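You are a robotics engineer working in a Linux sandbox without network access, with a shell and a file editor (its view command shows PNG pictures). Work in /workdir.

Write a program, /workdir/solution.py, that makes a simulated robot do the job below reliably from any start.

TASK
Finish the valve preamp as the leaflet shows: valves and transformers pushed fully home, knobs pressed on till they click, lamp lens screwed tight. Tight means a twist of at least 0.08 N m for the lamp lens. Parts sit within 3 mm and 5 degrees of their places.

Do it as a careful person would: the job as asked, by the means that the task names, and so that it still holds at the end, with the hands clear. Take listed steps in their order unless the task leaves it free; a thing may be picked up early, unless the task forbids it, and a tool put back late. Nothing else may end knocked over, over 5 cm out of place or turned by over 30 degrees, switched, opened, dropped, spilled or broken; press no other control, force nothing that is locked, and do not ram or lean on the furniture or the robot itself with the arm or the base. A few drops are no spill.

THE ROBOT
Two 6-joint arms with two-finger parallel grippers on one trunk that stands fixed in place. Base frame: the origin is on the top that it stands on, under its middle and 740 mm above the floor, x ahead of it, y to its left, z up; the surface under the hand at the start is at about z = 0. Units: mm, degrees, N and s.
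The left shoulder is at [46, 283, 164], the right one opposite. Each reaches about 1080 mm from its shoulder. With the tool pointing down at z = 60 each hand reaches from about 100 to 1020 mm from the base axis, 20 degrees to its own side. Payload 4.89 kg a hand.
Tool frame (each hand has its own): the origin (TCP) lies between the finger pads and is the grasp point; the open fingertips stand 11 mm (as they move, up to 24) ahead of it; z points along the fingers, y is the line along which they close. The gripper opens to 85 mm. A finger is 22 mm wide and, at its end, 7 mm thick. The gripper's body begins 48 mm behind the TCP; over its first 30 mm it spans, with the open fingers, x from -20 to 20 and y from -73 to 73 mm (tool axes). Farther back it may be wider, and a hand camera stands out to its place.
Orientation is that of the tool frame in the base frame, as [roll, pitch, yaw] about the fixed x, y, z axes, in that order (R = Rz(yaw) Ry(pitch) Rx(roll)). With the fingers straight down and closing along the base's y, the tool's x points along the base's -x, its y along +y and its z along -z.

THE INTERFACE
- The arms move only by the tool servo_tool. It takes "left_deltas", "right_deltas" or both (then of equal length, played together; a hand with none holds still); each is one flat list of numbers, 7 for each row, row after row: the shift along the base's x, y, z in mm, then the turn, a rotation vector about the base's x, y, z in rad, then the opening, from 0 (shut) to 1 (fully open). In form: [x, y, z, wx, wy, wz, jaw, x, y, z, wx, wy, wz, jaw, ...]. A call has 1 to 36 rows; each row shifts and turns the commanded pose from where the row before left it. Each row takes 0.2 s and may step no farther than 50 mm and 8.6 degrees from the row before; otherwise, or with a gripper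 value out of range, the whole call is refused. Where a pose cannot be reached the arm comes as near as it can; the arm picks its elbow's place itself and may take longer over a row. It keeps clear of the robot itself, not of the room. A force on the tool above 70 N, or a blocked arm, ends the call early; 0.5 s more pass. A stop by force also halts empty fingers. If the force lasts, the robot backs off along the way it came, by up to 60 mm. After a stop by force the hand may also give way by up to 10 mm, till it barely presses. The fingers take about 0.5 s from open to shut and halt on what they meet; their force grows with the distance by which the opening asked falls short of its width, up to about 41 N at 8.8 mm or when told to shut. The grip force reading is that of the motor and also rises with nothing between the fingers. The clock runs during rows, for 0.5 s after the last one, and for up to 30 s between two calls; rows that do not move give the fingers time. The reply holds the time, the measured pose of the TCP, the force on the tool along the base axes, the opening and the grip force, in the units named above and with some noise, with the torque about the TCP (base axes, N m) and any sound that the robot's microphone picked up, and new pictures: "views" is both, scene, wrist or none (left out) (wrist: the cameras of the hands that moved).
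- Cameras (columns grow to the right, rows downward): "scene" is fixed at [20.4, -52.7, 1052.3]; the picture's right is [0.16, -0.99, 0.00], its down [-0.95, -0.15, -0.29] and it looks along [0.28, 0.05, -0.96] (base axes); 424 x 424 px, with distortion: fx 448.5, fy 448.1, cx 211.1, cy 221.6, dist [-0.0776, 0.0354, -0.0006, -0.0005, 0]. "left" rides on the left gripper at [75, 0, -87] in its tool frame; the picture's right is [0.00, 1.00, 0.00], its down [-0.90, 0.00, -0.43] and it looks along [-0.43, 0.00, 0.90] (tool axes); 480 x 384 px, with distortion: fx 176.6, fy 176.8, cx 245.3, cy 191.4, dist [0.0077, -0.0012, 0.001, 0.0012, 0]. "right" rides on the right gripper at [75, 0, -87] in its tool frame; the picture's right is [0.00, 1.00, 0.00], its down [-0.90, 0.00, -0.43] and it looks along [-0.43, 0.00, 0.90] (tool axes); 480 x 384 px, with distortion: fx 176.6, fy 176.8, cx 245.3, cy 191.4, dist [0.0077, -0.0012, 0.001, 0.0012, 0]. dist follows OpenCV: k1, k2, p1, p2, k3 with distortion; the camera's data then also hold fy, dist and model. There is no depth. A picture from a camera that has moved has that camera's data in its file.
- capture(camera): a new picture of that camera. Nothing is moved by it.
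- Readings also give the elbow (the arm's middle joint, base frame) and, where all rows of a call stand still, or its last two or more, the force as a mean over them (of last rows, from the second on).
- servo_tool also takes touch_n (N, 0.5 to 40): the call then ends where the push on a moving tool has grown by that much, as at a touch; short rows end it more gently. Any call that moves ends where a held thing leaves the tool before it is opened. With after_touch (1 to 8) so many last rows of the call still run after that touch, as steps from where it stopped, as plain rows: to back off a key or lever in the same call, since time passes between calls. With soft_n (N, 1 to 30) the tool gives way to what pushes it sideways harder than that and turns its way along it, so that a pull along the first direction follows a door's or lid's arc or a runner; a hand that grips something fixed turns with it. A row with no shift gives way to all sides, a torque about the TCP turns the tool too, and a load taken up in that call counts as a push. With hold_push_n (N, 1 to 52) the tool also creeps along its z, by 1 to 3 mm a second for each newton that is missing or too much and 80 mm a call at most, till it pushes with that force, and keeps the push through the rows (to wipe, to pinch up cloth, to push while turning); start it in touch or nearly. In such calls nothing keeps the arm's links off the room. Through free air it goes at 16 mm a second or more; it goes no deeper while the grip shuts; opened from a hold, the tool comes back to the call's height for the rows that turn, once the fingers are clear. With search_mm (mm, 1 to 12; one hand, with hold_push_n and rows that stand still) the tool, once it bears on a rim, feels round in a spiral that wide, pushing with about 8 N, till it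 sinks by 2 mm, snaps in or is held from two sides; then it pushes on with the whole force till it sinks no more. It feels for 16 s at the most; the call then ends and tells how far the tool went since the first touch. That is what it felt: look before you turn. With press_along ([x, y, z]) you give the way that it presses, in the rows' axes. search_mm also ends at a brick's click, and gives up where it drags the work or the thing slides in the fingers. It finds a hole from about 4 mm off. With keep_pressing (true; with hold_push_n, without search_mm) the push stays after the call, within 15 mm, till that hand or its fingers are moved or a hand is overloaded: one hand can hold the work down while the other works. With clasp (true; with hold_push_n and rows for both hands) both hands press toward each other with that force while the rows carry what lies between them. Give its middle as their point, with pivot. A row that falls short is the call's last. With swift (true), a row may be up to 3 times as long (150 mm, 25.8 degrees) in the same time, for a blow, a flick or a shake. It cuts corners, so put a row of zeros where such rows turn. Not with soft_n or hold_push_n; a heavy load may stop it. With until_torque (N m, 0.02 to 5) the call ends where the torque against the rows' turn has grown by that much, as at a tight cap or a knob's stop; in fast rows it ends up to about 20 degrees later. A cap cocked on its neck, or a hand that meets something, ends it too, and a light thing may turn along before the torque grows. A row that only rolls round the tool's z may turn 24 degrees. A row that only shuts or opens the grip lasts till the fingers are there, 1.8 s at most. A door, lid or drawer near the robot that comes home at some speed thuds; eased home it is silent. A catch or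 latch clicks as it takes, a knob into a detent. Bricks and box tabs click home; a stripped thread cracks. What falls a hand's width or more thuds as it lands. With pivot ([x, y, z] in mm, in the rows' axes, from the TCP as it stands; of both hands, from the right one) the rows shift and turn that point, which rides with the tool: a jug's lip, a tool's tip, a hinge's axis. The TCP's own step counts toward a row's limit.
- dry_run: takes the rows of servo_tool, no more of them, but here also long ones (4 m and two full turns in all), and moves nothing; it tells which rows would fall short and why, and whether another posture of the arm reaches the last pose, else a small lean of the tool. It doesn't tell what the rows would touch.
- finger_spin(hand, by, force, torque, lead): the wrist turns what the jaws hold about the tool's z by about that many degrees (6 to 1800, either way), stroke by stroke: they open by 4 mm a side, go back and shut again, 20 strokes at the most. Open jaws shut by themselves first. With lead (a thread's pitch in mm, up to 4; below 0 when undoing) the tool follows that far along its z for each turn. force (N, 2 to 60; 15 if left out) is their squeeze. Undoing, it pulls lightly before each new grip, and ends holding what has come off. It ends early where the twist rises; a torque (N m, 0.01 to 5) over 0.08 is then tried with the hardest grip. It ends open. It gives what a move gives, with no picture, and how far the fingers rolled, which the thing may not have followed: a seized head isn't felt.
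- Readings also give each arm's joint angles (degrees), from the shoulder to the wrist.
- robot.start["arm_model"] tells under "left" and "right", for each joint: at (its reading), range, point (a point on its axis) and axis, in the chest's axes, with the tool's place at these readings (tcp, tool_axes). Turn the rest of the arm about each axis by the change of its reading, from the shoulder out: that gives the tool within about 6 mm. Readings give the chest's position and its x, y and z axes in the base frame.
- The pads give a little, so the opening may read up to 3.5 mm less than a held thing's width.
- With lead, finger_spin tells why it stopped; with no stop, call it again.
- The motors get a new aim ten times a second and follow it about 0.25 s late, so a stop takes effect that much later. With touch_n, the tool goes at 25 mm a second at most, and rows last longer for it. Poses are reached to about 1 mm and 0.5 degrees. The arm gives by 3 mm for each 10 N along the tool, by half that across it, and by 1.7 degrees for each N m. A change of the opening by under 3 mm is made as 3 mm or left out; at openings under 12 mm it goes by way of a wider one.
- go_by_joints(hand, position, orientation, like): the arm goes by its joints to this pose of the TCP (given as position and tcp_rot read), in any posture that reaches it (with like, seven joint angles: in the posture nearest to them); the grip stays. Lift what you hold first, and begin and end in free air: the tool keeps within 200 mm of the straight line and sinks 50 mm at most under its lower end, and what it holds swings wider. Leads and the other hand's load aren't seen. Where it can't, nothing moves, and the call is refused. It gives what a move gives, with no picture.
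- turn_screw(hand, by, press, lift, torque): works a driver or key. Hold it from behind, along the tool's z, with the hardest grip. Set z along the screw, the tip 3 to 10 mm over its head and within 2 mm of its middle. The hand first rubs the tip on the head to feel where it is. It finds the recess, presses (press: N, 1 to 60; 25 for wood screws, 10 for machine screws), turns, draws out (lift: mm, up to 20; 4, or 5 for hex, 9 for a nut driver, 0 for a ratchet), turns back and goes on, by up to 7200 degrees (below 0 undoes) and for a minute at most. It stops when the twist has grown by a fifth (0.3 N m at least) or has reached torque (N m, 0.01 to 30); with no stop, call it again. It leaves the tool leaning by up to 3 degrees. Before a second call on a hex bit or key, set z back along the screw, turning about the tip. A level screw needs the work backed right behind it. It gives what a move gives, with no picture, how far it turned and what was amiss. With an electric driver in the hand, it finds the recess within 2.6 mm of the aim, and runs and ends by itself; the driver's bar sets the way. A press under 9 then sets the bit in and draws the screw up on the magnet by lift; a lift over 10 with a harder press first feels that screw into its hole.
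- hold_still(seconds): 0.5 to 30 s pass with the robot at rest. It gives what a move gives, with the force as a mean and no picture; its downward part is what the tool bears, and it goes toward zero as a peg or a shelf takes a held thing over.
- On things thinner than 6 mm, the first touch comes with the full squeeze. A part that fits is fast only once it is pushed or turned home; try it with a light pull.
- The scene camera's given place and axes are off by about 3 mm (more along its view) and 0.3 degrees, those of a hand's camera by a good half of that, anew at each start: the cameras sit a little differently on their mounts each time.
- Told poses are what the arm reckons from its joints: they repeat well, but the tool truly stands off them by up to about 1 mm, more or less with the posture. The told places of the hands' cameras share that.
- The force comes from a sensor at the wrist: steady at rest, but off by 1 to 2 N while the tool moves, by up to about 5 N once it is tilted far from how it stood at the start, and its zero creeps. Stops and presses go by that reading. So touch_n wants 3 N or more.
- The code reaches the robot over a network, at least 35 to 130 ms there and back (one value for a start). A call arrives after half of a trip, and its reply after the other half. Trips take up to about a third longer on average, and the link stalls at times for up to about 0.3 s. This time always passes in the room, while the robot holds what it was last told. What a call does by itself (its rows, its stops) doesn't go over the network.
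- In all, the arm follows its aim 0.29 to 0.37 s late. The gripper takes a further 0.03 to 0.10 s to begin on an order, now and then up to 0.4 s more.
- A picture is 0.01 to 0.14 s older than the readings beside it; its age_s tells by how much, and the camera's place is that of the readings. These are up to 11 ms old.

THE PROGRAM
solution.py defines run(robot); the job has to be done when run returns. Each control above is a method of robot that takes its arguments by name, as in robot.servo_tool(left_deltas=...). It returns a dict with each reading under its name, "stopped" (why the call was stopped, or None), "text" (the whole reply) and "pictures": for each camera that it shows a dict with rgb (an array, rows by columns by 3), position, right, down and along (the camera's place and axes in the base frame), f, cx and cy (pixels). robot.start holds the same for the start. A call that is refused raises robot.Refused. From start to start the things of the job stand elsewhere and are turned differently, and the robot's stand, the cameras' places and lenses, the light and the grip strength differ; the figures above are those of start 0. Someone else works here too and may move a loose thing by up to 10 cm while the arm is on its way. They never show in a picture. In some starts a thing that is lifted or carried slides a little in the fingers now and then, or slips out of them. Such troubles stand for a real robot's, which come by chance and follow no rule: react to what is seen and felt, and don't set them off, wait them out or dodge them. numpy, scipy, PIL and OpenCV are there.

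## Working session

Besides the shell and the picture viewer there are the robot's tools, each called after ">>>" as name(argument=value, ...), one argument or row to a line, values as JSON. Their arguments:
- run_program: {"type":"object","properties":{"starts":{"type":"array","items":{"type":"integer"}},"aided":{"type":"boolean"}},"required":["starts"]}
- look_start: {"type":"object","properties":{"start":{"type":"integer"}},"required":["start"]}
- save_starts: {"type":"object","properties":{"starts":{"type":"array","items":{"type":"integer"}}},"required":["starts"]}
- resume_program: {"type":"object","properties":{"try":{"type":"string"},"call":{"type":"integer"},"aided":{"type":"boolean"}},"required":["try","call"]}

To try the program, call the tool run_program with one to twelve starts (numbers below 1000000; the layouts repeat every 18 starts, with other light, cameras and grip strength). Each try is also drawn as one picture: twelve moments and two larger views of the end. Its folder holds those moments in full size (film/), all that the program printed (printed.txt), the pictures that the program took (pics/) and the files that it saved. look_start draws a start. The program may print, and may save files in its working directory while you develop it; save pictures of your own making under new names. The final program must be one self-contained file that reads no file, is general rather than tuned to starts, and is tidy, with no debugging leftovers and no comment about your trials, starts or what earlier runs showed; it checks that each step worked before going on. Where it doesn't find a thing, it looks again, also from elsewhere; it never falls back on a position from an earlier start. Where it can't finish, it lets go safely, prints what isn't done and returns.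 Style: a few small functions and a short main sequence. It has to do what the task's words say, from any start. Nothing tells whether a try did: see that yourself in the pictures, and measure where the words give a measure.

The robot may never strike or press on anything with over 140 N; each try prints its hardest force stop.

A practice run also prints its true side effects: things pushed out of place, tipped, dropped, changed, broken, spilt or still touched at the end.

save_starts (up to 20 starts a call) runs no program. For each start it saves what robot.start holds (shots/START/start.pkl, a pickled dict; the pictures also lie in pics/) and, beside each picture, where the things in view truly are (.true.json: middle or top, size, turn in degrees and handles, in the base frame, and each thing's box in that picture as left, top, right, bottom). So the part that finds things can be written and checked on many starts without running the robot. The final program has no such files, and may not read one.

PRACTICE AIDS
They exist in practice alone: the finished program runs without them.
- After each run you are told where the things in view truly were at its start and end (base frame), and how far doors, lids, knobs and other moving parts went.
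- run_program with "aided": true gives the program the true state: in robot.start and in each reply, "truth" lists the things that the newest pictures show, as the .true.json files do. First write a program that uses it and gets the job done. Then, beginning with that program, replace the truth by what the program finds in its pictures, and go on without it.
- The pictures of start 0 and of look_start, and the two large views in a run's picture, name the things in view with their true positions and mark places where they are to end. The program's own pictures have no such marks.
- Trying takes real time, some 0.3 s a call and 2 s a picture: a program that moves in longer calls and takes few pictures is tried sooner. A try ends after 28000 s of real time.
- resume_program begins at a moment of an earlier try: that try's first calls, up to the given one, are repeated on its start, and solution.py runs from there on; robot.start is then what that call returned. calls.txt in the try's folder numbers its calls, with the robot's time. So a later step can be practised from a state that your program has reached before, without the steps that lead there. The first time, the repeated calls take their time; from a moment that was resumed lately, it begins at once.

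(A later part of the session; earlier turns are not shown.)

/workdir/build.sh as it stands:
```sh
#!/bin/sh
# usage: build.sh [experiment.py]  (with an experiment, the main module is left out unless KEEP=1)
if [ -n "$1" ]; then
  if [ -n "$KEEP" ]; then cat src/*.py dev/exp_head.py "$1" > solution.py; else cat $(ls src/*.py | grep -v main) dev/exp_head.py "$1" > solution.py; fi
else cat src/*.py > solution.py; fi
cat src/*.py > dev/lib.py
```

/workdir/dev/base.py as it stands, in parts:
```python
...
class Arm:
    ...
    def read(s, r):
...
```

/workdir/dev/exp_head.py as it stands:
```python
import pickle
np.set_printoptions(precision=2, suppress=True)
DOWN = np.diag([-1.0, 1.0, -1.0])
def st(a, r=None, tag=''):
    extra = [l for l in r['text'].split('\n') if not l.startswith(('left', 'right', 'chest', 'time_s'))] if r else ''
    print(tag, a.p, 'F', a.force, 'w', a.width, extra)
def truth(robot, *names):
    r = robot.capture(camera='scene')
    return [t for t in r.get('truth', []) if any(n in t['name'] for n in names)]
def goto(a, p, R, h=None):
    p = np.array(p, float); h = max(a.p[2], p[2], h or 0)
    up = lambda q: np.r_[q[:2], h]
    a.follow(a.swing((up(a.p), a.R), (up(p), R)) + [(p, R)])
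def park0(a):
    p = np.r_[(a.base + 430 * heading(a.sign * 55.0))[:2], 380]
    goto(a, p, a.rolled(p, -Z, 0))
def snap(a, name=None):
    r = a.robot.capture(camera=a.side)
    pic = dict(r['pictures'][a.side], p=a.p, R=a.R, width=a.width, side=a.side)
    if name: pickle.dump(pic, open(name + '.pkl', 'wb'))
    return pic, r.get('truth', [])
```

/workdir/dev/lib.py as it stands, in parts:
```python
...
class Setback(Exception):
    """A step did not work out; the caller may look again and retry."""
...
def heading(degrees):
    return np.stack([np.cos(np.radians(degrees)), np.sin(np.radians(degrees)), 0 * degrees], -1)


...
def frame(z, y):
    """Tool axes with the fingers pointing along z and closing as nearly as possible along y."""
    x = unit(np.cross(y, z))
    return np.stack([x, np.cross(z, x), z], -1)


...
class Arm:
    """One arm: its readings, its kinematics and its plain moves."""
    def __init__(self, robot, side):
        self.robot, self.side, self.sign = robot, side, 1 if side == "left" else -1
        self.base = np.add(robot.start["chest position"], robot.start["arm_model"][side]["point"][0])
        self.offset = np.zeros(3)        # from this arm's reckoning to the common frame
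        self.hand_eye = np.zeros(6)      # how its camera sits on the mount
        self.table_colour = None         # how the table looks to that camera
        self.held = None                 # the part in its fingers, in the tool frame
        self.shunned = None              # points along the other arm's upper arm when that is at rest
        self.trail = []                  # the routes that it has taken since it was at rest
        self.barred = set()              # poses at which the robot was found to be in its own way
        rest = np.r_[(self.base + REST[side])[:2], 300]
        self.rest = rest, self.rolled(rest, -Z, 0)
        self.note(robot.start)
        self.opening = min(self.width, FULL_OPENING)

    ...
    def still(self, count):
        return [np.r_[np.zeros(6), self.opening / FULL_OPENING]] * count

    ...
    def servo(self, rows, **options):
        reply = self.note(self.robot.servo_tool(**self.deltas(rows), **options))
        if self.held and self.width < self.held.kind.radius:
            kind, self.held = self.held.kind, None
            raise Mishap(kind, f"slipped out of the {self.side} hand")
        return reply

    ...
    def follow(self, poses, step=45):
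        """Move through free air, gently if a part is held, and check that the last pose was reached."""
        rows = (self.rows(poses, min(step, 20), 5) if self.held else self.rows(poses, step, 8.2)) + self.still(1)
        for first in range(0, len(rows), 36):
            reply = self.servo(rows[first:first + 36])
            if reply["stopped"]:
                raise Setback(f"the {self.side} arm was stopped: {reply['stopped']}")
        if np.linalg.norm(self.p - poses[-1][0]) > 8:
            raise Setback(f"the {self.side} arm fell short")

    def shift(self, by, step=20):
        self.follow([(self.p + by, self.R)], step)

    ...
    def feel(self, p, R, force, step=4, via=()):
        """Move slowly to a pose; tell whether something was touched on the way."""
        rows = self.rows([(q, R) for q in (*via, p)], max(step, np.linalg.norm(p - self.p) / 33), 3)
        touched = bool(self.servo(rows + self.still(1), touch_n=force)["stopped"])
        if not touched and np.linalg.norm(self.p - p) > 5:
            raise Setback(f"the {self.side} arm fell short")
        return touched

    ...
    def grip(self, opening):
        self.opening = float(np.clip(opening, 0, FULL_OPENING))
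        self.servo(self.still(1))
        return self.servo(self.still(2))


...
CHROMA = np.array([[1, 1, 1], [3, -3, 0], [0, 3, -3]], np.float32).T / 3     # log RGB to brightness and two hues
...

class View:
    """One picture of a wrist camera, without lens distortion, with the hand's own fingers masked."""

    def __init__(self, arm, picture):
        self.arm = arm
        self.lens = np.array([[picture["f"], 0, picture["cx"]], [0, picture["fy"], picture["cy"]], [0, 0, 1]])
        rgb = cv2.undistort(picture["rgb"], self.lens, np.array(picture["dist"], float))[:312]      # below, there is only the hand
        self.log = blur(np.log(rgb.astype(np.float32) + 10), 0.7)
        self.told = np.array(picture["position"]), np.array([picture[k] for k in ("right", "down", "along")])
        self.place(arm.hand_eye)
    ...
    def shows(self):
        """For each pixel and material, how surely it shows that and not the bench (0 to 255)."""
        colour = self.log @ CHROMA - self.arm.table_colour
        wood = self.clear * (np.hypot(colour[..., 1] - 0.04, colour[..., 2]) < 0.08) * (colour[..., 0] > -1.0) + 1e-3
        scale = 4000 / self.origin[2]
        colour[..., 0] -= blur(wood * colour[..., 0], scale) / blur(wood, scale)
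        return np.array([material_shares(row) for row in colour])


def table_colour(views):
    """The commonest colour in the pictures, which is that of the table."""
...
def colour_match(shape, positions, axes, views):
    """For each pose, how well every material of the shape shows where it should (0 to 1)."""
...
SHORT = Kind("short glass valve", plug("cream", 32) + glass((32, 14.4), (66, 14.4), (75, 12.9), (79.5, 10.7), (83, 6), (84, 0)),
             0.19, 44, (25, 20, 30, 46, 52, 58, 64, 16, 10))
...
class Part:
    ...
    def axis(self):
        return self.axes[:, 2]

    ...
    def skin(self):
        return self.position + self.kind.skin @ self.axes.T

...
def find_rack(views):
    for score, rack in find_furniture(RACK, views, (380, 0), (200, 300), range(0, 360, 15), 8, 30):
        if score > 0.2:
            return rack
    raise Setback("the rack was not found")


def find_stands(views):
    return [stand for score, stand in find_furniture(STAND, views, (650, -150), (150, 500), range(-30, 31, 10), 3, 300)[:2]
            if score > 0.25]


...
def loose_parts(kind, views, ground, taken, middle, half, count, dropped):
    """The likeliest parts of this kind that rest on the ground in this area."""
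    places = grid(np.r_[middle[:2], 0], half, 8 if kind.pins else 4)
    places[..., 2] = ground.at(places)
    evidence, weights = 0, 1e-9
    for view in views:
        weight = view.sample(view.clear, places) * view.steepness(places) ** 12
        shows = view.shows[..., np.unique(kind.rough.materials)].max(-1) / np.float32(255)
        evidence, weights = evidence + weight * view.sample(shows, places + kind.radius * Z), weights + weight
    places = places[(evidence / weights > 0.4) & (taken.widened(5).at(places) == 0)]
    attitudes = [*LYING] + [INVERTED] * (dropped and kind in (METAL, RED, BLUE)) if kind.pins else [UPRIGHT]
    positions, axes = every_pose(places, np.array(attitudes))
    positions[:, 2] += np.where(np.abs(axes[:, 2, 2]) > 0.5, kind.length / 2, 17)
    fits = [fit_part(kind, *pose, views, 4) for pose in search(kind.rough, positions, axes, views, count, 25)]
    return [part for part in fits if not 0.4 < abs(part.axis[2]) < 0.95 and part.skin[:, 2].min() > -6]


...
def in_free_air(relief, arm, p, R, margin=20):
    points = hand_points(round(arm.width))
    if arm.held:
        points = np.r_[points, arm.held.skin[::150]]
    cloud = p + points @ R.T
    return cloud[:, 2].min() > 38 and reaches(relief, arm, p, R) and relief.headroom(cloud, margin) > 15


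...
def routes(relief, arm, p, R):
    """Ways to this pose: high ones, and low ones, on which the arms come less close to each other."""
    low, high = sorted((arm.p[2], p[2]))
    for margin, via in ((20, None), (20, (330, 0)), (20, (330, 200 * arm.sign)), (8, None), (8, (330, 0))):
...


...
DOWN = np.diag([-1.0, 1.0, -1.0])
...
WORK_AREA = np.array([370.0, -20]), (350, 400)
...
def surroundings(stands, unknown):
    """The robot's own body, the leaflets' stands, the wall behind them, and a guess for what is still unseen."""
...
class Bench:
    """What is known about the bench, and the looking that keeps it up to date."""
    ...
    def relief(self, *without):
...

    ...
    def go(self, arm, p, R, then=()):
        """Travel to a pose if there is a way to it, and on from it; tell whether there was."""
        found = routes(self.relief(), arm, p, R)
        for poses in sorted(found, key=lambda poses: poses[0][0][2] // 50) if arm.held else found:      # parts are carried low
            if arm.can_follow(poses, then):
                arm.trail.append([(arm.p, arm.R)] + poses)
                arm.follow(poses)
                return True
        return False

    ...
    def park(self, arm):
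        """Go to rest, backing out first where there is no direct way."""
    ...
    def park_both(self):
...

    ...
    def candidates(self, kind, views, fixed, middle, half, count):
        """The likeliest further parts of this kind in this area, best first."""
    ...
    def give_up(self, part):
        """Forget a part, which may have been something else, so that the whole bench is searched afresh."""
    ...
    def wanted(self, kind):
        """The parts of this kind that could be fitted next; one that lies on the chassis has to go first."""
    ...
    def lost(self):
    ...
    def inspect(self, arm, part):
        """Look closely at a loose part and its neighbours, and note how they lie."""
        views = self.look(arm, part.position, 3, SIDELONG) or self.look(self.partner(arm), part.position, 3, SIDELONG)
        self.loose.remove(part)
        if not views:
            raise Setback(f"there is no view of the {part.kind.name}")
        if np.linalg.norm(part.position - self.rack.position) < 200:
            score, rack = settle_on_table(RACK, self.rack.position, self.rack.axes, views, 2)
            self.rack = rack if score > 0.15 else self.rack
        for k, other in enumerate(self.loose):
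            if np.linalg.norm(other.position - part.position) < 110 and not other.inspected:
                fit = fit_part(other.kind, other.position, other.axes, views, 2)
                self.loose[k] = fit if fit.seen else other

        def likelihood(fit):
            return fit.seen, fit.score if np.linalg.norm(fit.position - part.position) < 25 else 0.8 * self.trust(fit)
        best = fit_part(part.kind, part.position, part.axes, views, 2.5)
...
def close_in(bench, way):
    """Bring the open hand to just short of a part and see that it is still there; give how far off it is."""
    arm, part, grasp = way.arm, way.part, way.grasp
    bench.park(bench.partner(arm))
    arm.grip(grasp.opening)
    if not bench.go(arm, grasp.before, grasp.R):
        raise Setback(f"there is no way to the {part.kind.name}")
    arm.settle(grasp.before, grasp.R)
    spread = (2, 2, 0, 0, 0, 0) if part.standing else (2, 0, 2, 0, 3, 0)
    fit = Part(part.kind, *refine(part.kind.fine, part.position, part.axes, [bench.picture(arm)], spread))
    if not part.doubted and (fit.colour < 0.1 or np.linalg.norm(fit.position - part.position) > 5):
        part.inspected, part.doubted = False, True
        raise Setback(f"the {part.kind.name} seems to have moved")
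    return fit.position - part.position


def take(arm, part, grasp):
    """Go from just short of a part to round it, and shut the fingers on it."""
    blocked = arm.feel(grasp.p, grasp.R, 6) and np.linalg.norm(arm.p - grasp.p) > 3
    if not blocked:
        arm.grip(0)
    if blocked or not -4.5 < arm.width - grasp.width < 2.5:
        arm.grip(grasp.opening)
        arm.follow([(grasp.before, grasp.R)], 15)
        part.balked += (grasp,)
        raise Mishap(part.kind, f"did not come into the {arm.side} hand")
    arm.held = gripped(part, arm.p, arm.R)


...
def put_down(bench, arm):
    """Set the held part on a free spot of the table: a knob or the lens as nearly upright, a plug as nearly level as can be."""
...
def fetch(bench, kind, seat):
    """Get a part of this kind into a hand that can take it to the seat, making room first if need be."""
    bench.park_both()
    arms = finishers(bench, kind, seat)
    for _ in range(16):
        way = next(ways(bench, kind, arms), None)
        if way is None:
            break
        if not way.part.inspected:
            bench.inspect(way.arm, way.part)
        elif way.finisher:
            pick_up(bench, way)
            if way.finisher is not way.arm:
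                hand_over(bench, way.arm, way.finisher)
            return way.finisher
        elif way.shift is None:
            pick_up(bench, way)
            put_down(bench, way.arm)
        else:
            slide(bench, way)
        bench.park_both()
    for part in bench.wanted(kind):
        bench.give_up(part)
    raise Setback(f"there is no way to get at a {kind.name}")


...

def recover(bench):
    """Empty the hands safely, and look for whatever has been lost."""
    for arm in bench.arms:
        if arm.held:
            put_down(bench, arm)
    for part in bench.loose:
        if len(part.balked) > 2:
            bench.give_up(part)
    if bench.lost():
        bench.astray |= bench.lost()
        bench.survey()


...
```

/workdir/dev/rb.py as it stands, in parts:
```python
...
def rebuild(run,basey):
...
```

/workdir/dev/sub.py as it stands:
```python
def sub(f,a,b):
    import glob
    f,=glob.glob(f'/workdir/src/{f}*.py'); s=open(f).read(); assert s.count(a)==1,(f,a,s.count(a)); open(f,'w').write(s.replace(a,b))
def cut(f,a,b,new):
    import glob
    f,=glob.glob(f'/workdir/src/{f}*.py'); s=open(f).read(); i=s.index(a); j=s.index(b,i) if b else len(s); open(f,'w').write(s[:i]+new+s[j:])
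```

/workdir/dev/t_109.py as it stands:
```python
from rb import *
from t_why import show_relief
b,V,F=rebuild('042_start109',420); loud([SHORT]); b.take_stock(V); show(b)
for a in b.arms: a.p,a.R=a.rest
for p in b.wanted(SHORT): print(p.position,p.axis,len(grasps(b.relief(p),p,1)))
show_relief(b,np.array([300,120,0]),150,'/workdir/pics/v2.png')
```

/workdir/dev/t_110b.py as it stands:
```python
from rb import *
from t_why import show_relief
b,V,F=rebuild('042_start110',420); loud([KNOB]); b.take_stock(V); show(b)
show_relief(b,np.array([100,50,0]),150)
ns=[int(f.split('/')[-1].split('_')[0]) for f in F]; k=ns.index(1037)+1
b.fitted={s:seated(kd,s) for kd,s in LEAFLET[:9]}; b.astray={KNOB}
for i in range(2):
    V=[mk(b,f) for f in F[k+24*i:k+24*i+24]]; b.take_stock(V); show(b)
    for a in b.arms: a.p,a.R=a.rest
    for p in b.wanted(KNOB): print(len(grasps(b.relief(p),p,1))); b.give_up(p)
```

View /workdir/pics/v.png

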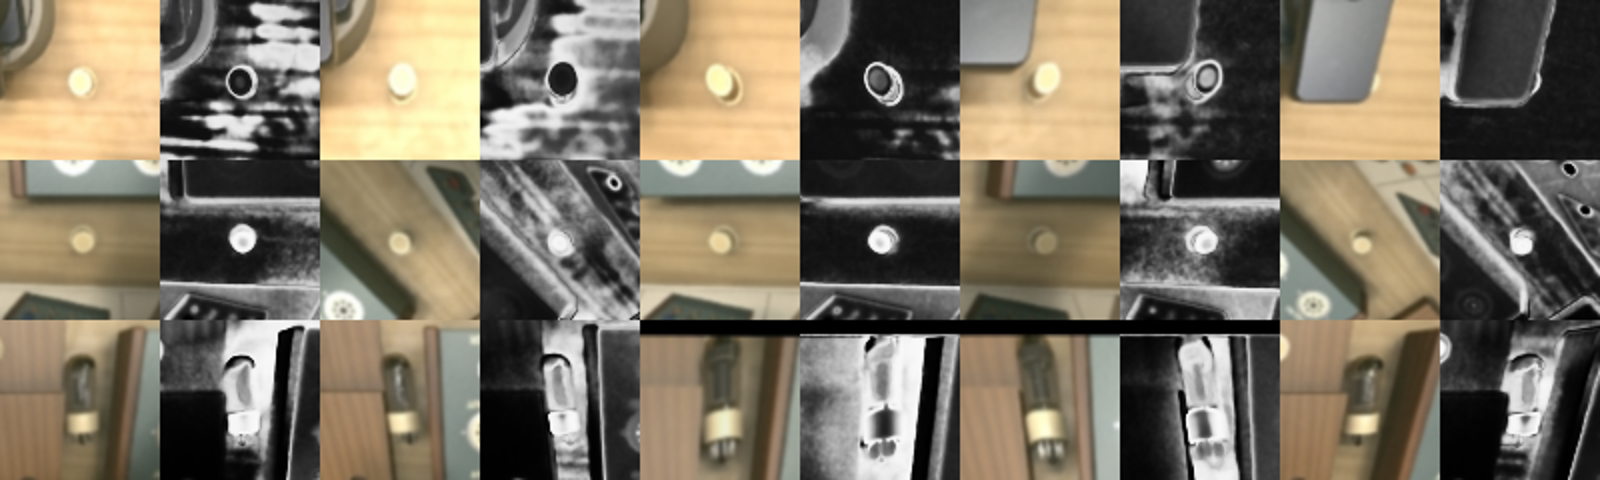

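```bash
cd /workdir; cat > dev/t_109b.py <<'E'
from rb import *
b,V,F=rebuild('042_start109',420); b.rack=find_rack(V); print(b.rack.position,b.chassis.position)
s=lib.search
def ss(shape,*a):
    r=s(shape,*a); print('search',[(p.round().tolist(),ax[:,2].round(1).tolist()) for p,ax in r]); return r
lib.search=ss
f=lib.fit_part
def ff(*a):
    r=f(*a); print('  fit',r.position.round(),r.axis.round(2),round(r.colour,2),round(r.edge,2),round(r.score,2),r.skin[:,2].min().round()); return r
lib.fit_part=ff
b.candidates(SHORT,V,surroundings(find_stands(V),0),*WORK_AREA,7)
for h in (160.,-20.):
    ax=frame(heading(h),Z); print(h,colour_match(SHORT.rough,np.array([[318,117,17.]]),ax[None],V)); ff(SHORT,np.array([318,117,17.]),ax,V,4)
E
cd dev; timeout 200 python t_109b.py; python - <<'E'
import glob,numpy as np
from PIL import Image
for r in sorted(glob.glob('/workdir/runs/042*'))+sorted(glob.glob('/workdir/runs/039*')):
    o=[]
    for side in ('right','left'):
        F=sorted(glob.glob(f'{r}/pics/0[0-9][0-9]_{side}.png'))[1:13]; a=np.array([np.array(Image.open(f).convert('RGB'))[:250] for f in F]).reshape(-1,3)
        o.append((np.percentile(a,99.9,axis=0).astype(int).tolist(),(a>=250).mean(0).round(3).tolist()))
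    print(r[-8:],*o)
E
```

```text
[369.42   4.98   0.  ] [349.99 305.37  -0.07]
search [([620.0, 190.0, 0.0], [0.0, 0.0, 1.0]), ([640.0, -390.0, 0.0], [0.0, 0.0, 1.0]), ([740.0, -90.0, 0.0], [0.0, 0.0, 1.0])]
search [([316.0, 116.0, 17.0], [-1.0, -0.3, 0.0]), ([180.0, 204.0, 17.0], [-0.9, -0.5, 0.0]), ([716.0, -36.0, 17.0], [0.7, -0.7, 0.0]), ([252.0, 308.0, 17.0], [0.3, -1.0, 0.0]), ([220.0, 212.0, 17.0], [1.0, 0.3, 0.0]), ([252.0, 348.0, 17.0], [0.3, 1.0, 0.0]), ([252.0, 380.0, 17.0], [0.3, 1.0, 0.0])]
  fit [319. 118.  11.] [-0.98 -0.12 -0.18] 0.61 0.52 0.43 -7.0
  fit [184. 205.  13.] [-0.91 -0.4  -0.14] 0.63 0.53 0.44 -4.0
  fit [717. -18.   7.] [ 0.96 -0.08 -0.28] 0.55 0.25 0.2 -15.0
  fit [246. 309.  46.] [-0.04 -1.    0.03] 0.41 0.25 0.18 29.0
  fit [219. 220.  18.] [0.91 0.37 0.17] 0.49 0.41 0.31 -2.0
  fit [262. 355.  23.] [ 0.41  0.66 -0.63] 0.36 0.3 0.2 -10.0
  fit [260. 363.  28.] [ 0.36  0.72 -0.59] 0.36 0.29 0.19 -3.0
160.0 [0.47]
  fit [319. 118.  11.] [-0.98 -0.12 -0.18] 0.61 0.52 0.43 -7.0
-20.0 [0.39]
  fit [310. 123.  22.] [ 0.95 -0.2  -0.23] 0.38 0.37 0.25 2.0
start108 ([255, 255, 233], [0.015, 0.004, 0.0]) ([254, 252, 240], [0.002, 0.001, 0.0])
start109 ([255, 255, 226], [0.004, 0.002, 0.0]) ([255, 255, 251], [0.003, 0.003, 0.001])
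start110 ([255, 255, 233], [0.015, 0.003, 0.0]) ([255, 255, 255], [0.112, 0.031, 0.007])
start111 ([220, 215, 189], [0.0, 0.0, 0.0]) ([255, 251, 235], [0.002, 0.001, 0.0])
start112 ([229, 222, 189], [0.0, 0.0, 0.0]) ([255, 255, 244], [0.01, 0.004, 0.0])
start113 ([226, 229, 210], [0.0, 0.0, 0.0]) ([255, 255, 255], [0.006, 0.005, 0.003])
start114 ([255, 255, 254], [0.019, 0.006, 0.001]) ([255, 255, 255], [0.024, 0.016, 0.008])
start115 ([253, 248, 222], [0.001, 0.001, 0.0]) ([255, 255, 255], [0.012, 0.011, 0.007])
start116 ([255, 255, 239], [0.005, 0.004, 0.0]) ([255, 255, 255], [0.009, 0.007, 0.003])
start117 ([248, 242, 209], [0.001, 0.0, 0.0]) ([255, 255, 255], [0.031, 0.009, 0.005])
_start72 ([255, 254, 232], [0.003, 0.002, 0.0]) ([255, 255, 255], [0.004, 0.003, 0.002])
_start73 ([255, 248, 219], [0.008, 0.001, 0.0]) ([253, 255, 255], [0.003, 0.004, 0.003])
_start74 ([255, 255, 222], [0.004, 0.002, 0.0]) ([255, 255, 255], [0.01, 0.006, 0.004])
_start78 ([225, 231, 224], [0.0, 0.0, 0.0]) ([255, 255, 255], [0.012, 0.005, 0.002])
_start82 ([255, 254, 228], [0.004, 0.002, 0.0]) ([255, 252, 231], [0.004, 0.002, 0.0])
_start84 ([255, 255, 220], [0.012, 0.002, 0.0]) ([238, 231, 222], [0.0, 0.0, 0.0])
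_start85 ([253, 241, 218], [0.002, 0.0, 0.0]) ([255, 255, 255], [0.016, 0.008, 0.004])
_start86 ([255, 248, 213], [0.002, 0.001, 0.0]) ([255, 255, 250], [0.005, 0.004, 0.001])
_start87 ([255, 255, 243], [0.011, 0.004, 0.0]) ([255, 255, 253], [0.01, 0.004, 0.002])
_start89 ([255, 255, 226], [0.004, 0.002, 0.0]) ([255, 255, 254], [0.007, 0.005, 0.002])
```

```bash
cd /workdir/dev; python - <<'E'
from sub import *
sub('50','part.skin[:, 2].min() > -6]','part.skin[:, 2].min() > -3 - 18 * part.score]')
sub('20','''        colour = self.log @ CHROMA - self.arm.table_colour
''','''        colour = unclipped(self.log, self.arm.table_colour[1:] - (0.03, 0.05)) @ CHROMA - self.arm.table_colour
''')
sub('20','''class View:
''','''def unclipped(log, hues):
    """Log RGB in which overexposed green and red are raised to give at least these hues."""
    log = log.copy()
    for channel in (1, 0):
        clipped = np.clip((log[..., channel] - np.log(252)) / np.log(263 / 252), 0, 1)
        log[..., channel] += clipped * np.maximum(log[..., channel + 1] + hues[channel] - log[..., channel], 0)
    return log


class View:
''')
sub('10','''        self.barred = set()              # poses at which the robot was found to be in its own way
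''','''        self.barred = set()              # poses at which the robot was found to be in its own way
        self.dead_ends = []              # the starts and ends of routes on which it fell short
''')
sub('10','''        """Move through free air, gently if a part is held, and check that the last pose was reached."""
        rows = (self.rows(poses, min(step, 20), 5) if self.held else self.rows(poses, step, 8.2)) + self.still(1)
        for first in range(0, len(rows), 36):
            reply = self.servo(rows[first:first + 36])
            if reply["stopped"]:
                raise Setback(f"the {self.side} arm was stopped: {reply['stopped']}")
        if np.linalg.norm(self.p - poses[-1][0]) > 8:
            raise Setback(f"the {self.side} arm fell short")
''','''        """Move through free air, gently if a part is held, and check after each call that the arm has kept up."""
        rows = (self.rows(poses, min(step, 20), 5) if self.held else self.rows(poses, step, 8.2)) + self.still(1)
        start = self.p
        for end in range(36, len(rows) + 36, 36):
            reply = self.servo(rows[end - 36:end])
            if reply["stopped"]:
                raise Setback(f"the {self.side} arm was stopped: {reply['stopped']}")
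            if np.linalg.norm(start + np.sum(rows[:end], 0)[:3] - self.p) > (50 if end < len(rows) else 8):
                self.dead_ends.append((start, poses[-1][0]))
                raise Setback(f"the {self.side} arm fell short")
''')
sub('70','''        found = routes(self.relief(), arm, p, R)
''','''        if any(np.linalg.norm((start - arm.p)[:2]) < 40 and np.linalg.norm(end - p) < 10 for start, end in arm.dead_ends):
            return False
        found = routes(self.relief(), arm, p, R)
''')
sub('80','''        raise Setback(f"there is no way to the {part.kind.name}")
''','''        part.balked += (grasp,)
        raise Setback(f"there is no way to the {part.kind.name}")
''')
sub('80','''def recover(bench):
    """Empty the hands safely, and look for whatever has been lost."""
    for arm in bench.arms:
        if arm.held:
            put_down(bench, arm)
''','''def empty_hand(bench, arm):
    """Put down what the hand holds. A part that has slipped and still hangs in the fingers is lowered right where it is."""
    if arm.opening == 0:
        arm.servo(arm.still(3))
    if arm.held:
        put_down(bench, arm)
    elif arm.opening == 0 and arm.width > 3:
        arm.feel(arm.p * (1, 1, 0), arm.R, 4)
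        arm.grip(arm.width + 20)
        arm.shift(60 * Z)


def recover(bench):
    """Empty the hands safely, and look for whatever has been lost."""
    for arm in bench.arms:
        empty_hand(bench, arm)
''')
sub('90','''            if arm.held:
                put_down(bench, arm)
''','''            empty_hand(bench, arm)
''')
E
cd ..; ./build.sh; cd dev; (timeout 250 python t_109.py > /tmp/a109.txt 2>&1 &) ; timeout 250 python t_110b.py | sed 's/np.float64//g'; sleep 2; sed 's/np.float64//g' /tmp/a109.txt
```

```text
   knob [([434.0, 65.0, 10.0], (1.0), (0.64), (0.51), (0.43)), ([430.0, 143.0, 10.0], (1.0), (0.66), (0.44), (0.38)), ([60.0, 70.0, 10.0], (1.0), (0.53), (0.42), (0.32)), ([199.0, 364.0, 10.0], (1.0), (0.41), (0.18), (0.12)), ([188.0, 335.0, 10.0], (1.0), (0.4), (0.16), (0.11))]
[('tall ', [415.0, -45.0, 62.0]), ('blue ', [326.0, -165.0, 17.0]), ('red t', [216.0, 75.0, 18.0]), ('short', [111.0, -192.0, 13.0]), ('short', [309.0, 76.0, 17.0]), ('metal', [166.0, -193.0, 14.0]), ('metal', [536.0, -162.0, 13.0]), ('lamp ', [218.0, -0.0, 14.0]), ('knob', [434.0, 65.0, 10.0]), ('knob', [430.0, 143.0, 10.0]), ('knob', [60.0, 70.0, 10.0])] True
   knob [([60.0, 71.0, 10.0], (1.0), (0.49), (0.38), (0.29)), ([199.0, 385.0, 11.0], (-0.1), (0.34), (0.36), (0.24)), ([199.0, 332.0, 13.0], (-0.1), (0.32), (0.33), (0.21)), ([199.0, 355.0, 12.0], (-0.1), (0.31), (0.34), (0.21)), ([61.0, 132.0, 10.0], (1.0), (0.33), (0.15), (0.09))]
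[('lamp ', [218.0, -0.0, 14.0]), ('knob', [60.0, 71.0, 10.0])] True
248
   knob [([60.0, 71.0, 10.0], (1.0), (0.6), (0.46), (0.37)), ([461.0, -304.0, 11.0], (-0.1), (0.24), (0.4), (0.23)), ([616.0, -65.0, 12.0], (-0.1), (0.38), (0.28), (0.19)), ([639.0, -47.0, 12.0], (-0.1), (0.48), (0.24), (0.18)), ([660.0, -51.0, 12.0], (-0.1), (0.55), (0.22), (0.17))]
[('lamp ', [218.0, -0.0, 14.0]), ('knob', [60.0, 71.0, 10.0])] True
247
   short glass valve [([185.0, 206.0, 12.0], (-0.2), (0.65), (0.52), (0.44)), ([319.0, 118.0, 11.0], (-0.2), (0.61), (0.52), (0.43)), ([219.0, 220.0, 19.0], (0.2), (0.51), (0.41), (0.31)), ([246.0, 309.0, 46.0], (0.0), (0.41), (0.25), (0.18))]
[('tall ', [464.0, 5.0, 62.0]), ('blue ', [158.0, -166.0, 17.0]), ('red t', [436.0, -139.0, 18.0]), ('short', [185.0, 206.0, 12.0]), ('short', [319.0, 118.0, 11.0]), ('metal', [79.0, 158.0, 14.0]), ('metal', [575.0, -105.0, 14.0]), ('lamp ', [299.0, -97.0, 10.0]), ('knob', [271.0, 28.0, 14.0]), ('knob', [483.0, 211.0, 10.0]), ('knob', [179.0, -83.0, 10.0])] True
[185.01 205.56  12.47] [-0.9  -0.39 -0.19] 343
[319.27 117.55  11.47] [-0.98 -0.12 -0.18] 0
```

```bash
cd /workdir/dev; python - <<'E'
from sub import *
sub('80','''        if way is None:
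            break
        if not way.part.inspected:
            bench.inspect(way.arm, way.part)
        elif way.finisher:
''','''        unsure = [part for part in ([way.part] if way else bench.wanted(kind)) if not part.inspected]
        if unsure:
            bench.inspect(way.arm if way else bench.arms[0], unsure[0])
        elif way is None:
            break
        elif way.finisher:
''')
sub('70','''        self.loose.remove(part)
        if not views:
            raise Setback(f"there is no view of the {part.kind.name}")
''','''        if not views:
            self.give_up(part)
            raise Setback(f"there is no view of the {part.kind.name}")
        self.loose.remove(part)
''')
E
cat > e_lag.py <<'E'
def run(robot):
    b=Bench(robot); sv=Arm.servo; cut=[]
    def servo(s,rows,**o):
        p=s.p; full=np.sum(rows,0)[:3]
        if cut and len(rows)==36: rows=rows[:2]; cut.pop()
        r=sv(s,rows,**o); print(s.side,len(rows),'lag %.1f'%np.linalg.norm(p+full-s.p),s.p.round(),r['stopped']); return r
    Arm.servo=servo
    for arm in b.arms:
        if not in_free_air(b.relief(), arm, arm.p, arm.R):
            above = np.r_[arm.p[:2], max(arm.p[2], 320)]
            arm.follow([(above, arm.R), (np.minimum(above, (560, np.inf, np.inf)), arm.R)])
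    b.park_both(); a=b.arms[1]
    for q in ((220,200,290),(220,60,290)): print(b.go(a,np.array(q,float),DOWN))
    cut.append(1)
    try: b.park(a)
    except Setback as e: print('Setback',e)
    b.park(a); print(a.p,a.trail)
    a.grip(0); empty_hand(b,a); print(a.width)
E
cd ..; KEEP=1 ./build.sh dev/e_lag.py
```

```text
(no output)
```

>>> run_program(
  starts=[117],
  aided=true,
)

```text
start 117: the program ran to its end; ended at 54 s after 23 calls; force stops 0; side effects: none; picture: runs/044_start117/film.png
truly, at the start (base frame, mm): tall glass valve middle [465.0, 5.0, 62.0], turned -90.0 degrees; short glass valve middle [343.0, -124.0, 15.0], turned -111.0 degrees; short glass valve middle [141.0, -42.0, 15.0], turned -176.0 degrees; transformer module middle [96.0, 72.0, 17.0], turned -175.0 degrees; metal valve middle [497.0, 141.0, 16.0], turned 20.0 degrees; metal valve middle [534.0, -65.0, 15.0], turned -106.0 degrees; transformer module middle [524.0, -115.0, 17.0], turned 178.0 degrees; control knob middle [270.0, -19.0, 14.0], turned 122.0 degrees; control knob middle [210.0, -59.0, 10.0], turned 162.0 degrees; control knob middle [232.0, -168.0, 10.0], turned 153.0 degrees; lamp lens middle [439.0, -113.0, 10.0], turned -21.0 degrees; leaflet middle [634.0, 190.0, 133.0], turned -90.0 degrees; leaflet middle [634.0, -400.0, 133.0], turned -90.0 degrees; felt block middle [470.0, -265.0, 13.0], turned -90.0 degrees; tweeter middle [470.0, -175.0, 12.0], turned -90.0 degrees; woofer middle [380.0, -175.0, 19.0], turned -90.0 degrees
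truly, at the end (base frame, mm): tall glass valve middle [465.0, 5.0, 62.0], turned -90.0 degrees; short glass valve middle [343.0, -124.0, 15.0], turned -111.0 degrees; short glass valve middle [141.0, -42.0, 15.0], turned -176.0 degrees; transformer module middle [96.0, 72.0, 17.0], turned -175.0 degrees; metal valve middle [497.0, 141.0, 16.0], turned 20.0 degrees; metal valve middle [534.0, -65.0, 15.0], turned -106.0 degrees; transformer module middle [524.0, -115.0, 17.0], turned 178.0 degrees; control knob middle [270.0, -19.0, 14.0], turned 122.0 degrees; control knob middle [210.0, -59.0, 10.0], turned 162.0 degrees; control knob middle [232.0, -168.0, 10.0], turned 153.0 degrees; lamp lens middle [439.0, -113.0, 10.0], turned -21.0 degrees; leaflet middle [634.0, -400.0, 133.0], turned -90.0 degrees; baffle board middle [390.0, -570.0, 27.0], turned -90.0 degrees; speaker cabinet middle [341.0, -400.0, 50.0], turned -90.0 degrees; baffle rest middle [369.0, -570.0, 11.0], turned -90.0 degrees; felt block middle [470.0, -265.0, 13.0], turned -90.0 degrees
left 4 lag 0.4 [560. 330. 324.] None
right 15 lag 0.5 [ 456. -476.  300.] None
left 36 lag 0.7 [132. 905. 325.] None
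left 25 lag 1.0 [-307.  729.  300.] None
left 36 lag 0.9 [392. 526. 301.] None
left 14 lag 0.2 [220. 199. 290.] None
True
left 11 lag 0.4 [220.  60. 290.] None
True
left 2 lag 714.2 [220.  60. 300.] None
Setback the left arm fell short
left 3 lag 0.2 [220.  60. 290.] None
left 12 lag 1.0 [220. 198. 290.] None
left 36 lag 1.3 [-20. 851. 301.] None
left 15 lag 0.4 [-308.  729.  301.] None
[-307.7  729.4  300.6] []
left 1 lag 0.1 [-308.  729.  300.] None
left 2 lag 0.0 [-308.  729.  300.] None
left 3 lag 0.0 [-308.  729.  300.] None
0.0
```

```bash
cd /workdir/dev; python - <<'E'
from sub import *
sub('10','(50 if end < len(rows) else 8)','(20 if end < len(rows) else 8)')
E
cd ..; ./build.sh; python -m pyflakes solution.py 2>&1 | head; python -c "import ast;ast.parse(open('solution.py').read())"; tail -22 solution.py; cp solution.py dev/sol_045.py
```

```text
python3.13: No module named pyflakes
                recover(bench)
            return step()
        except (Setback, bench.robot.Refused) as why:
            print(f"Setback: {why}")
            if isinstance(why, Mishap):
                bench.astray.add(why.kind)
    raise Setback("too many setbacks")


def run(robot):
    bench = Bench(robot)
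    try:
        persist(bench, bench.get_bearings, 2)
        for kind, seat in LEAFLET:
            persist(bench, lambda: fit_home(bench, fetch(bench, kind, seat), seat))
    except Setback:
        print("Not done:", ", ".join(f"{kind.name} ({seat})" for kind, seat in LEAFLET if seat not in bench.fitted))
    for arm in bench.arms:
        with suppress(Setback, robot.Refused):
            empty_hand(bench, arm)
    with suppress(Setback, robot.Refused):
        bench.park_both()
```

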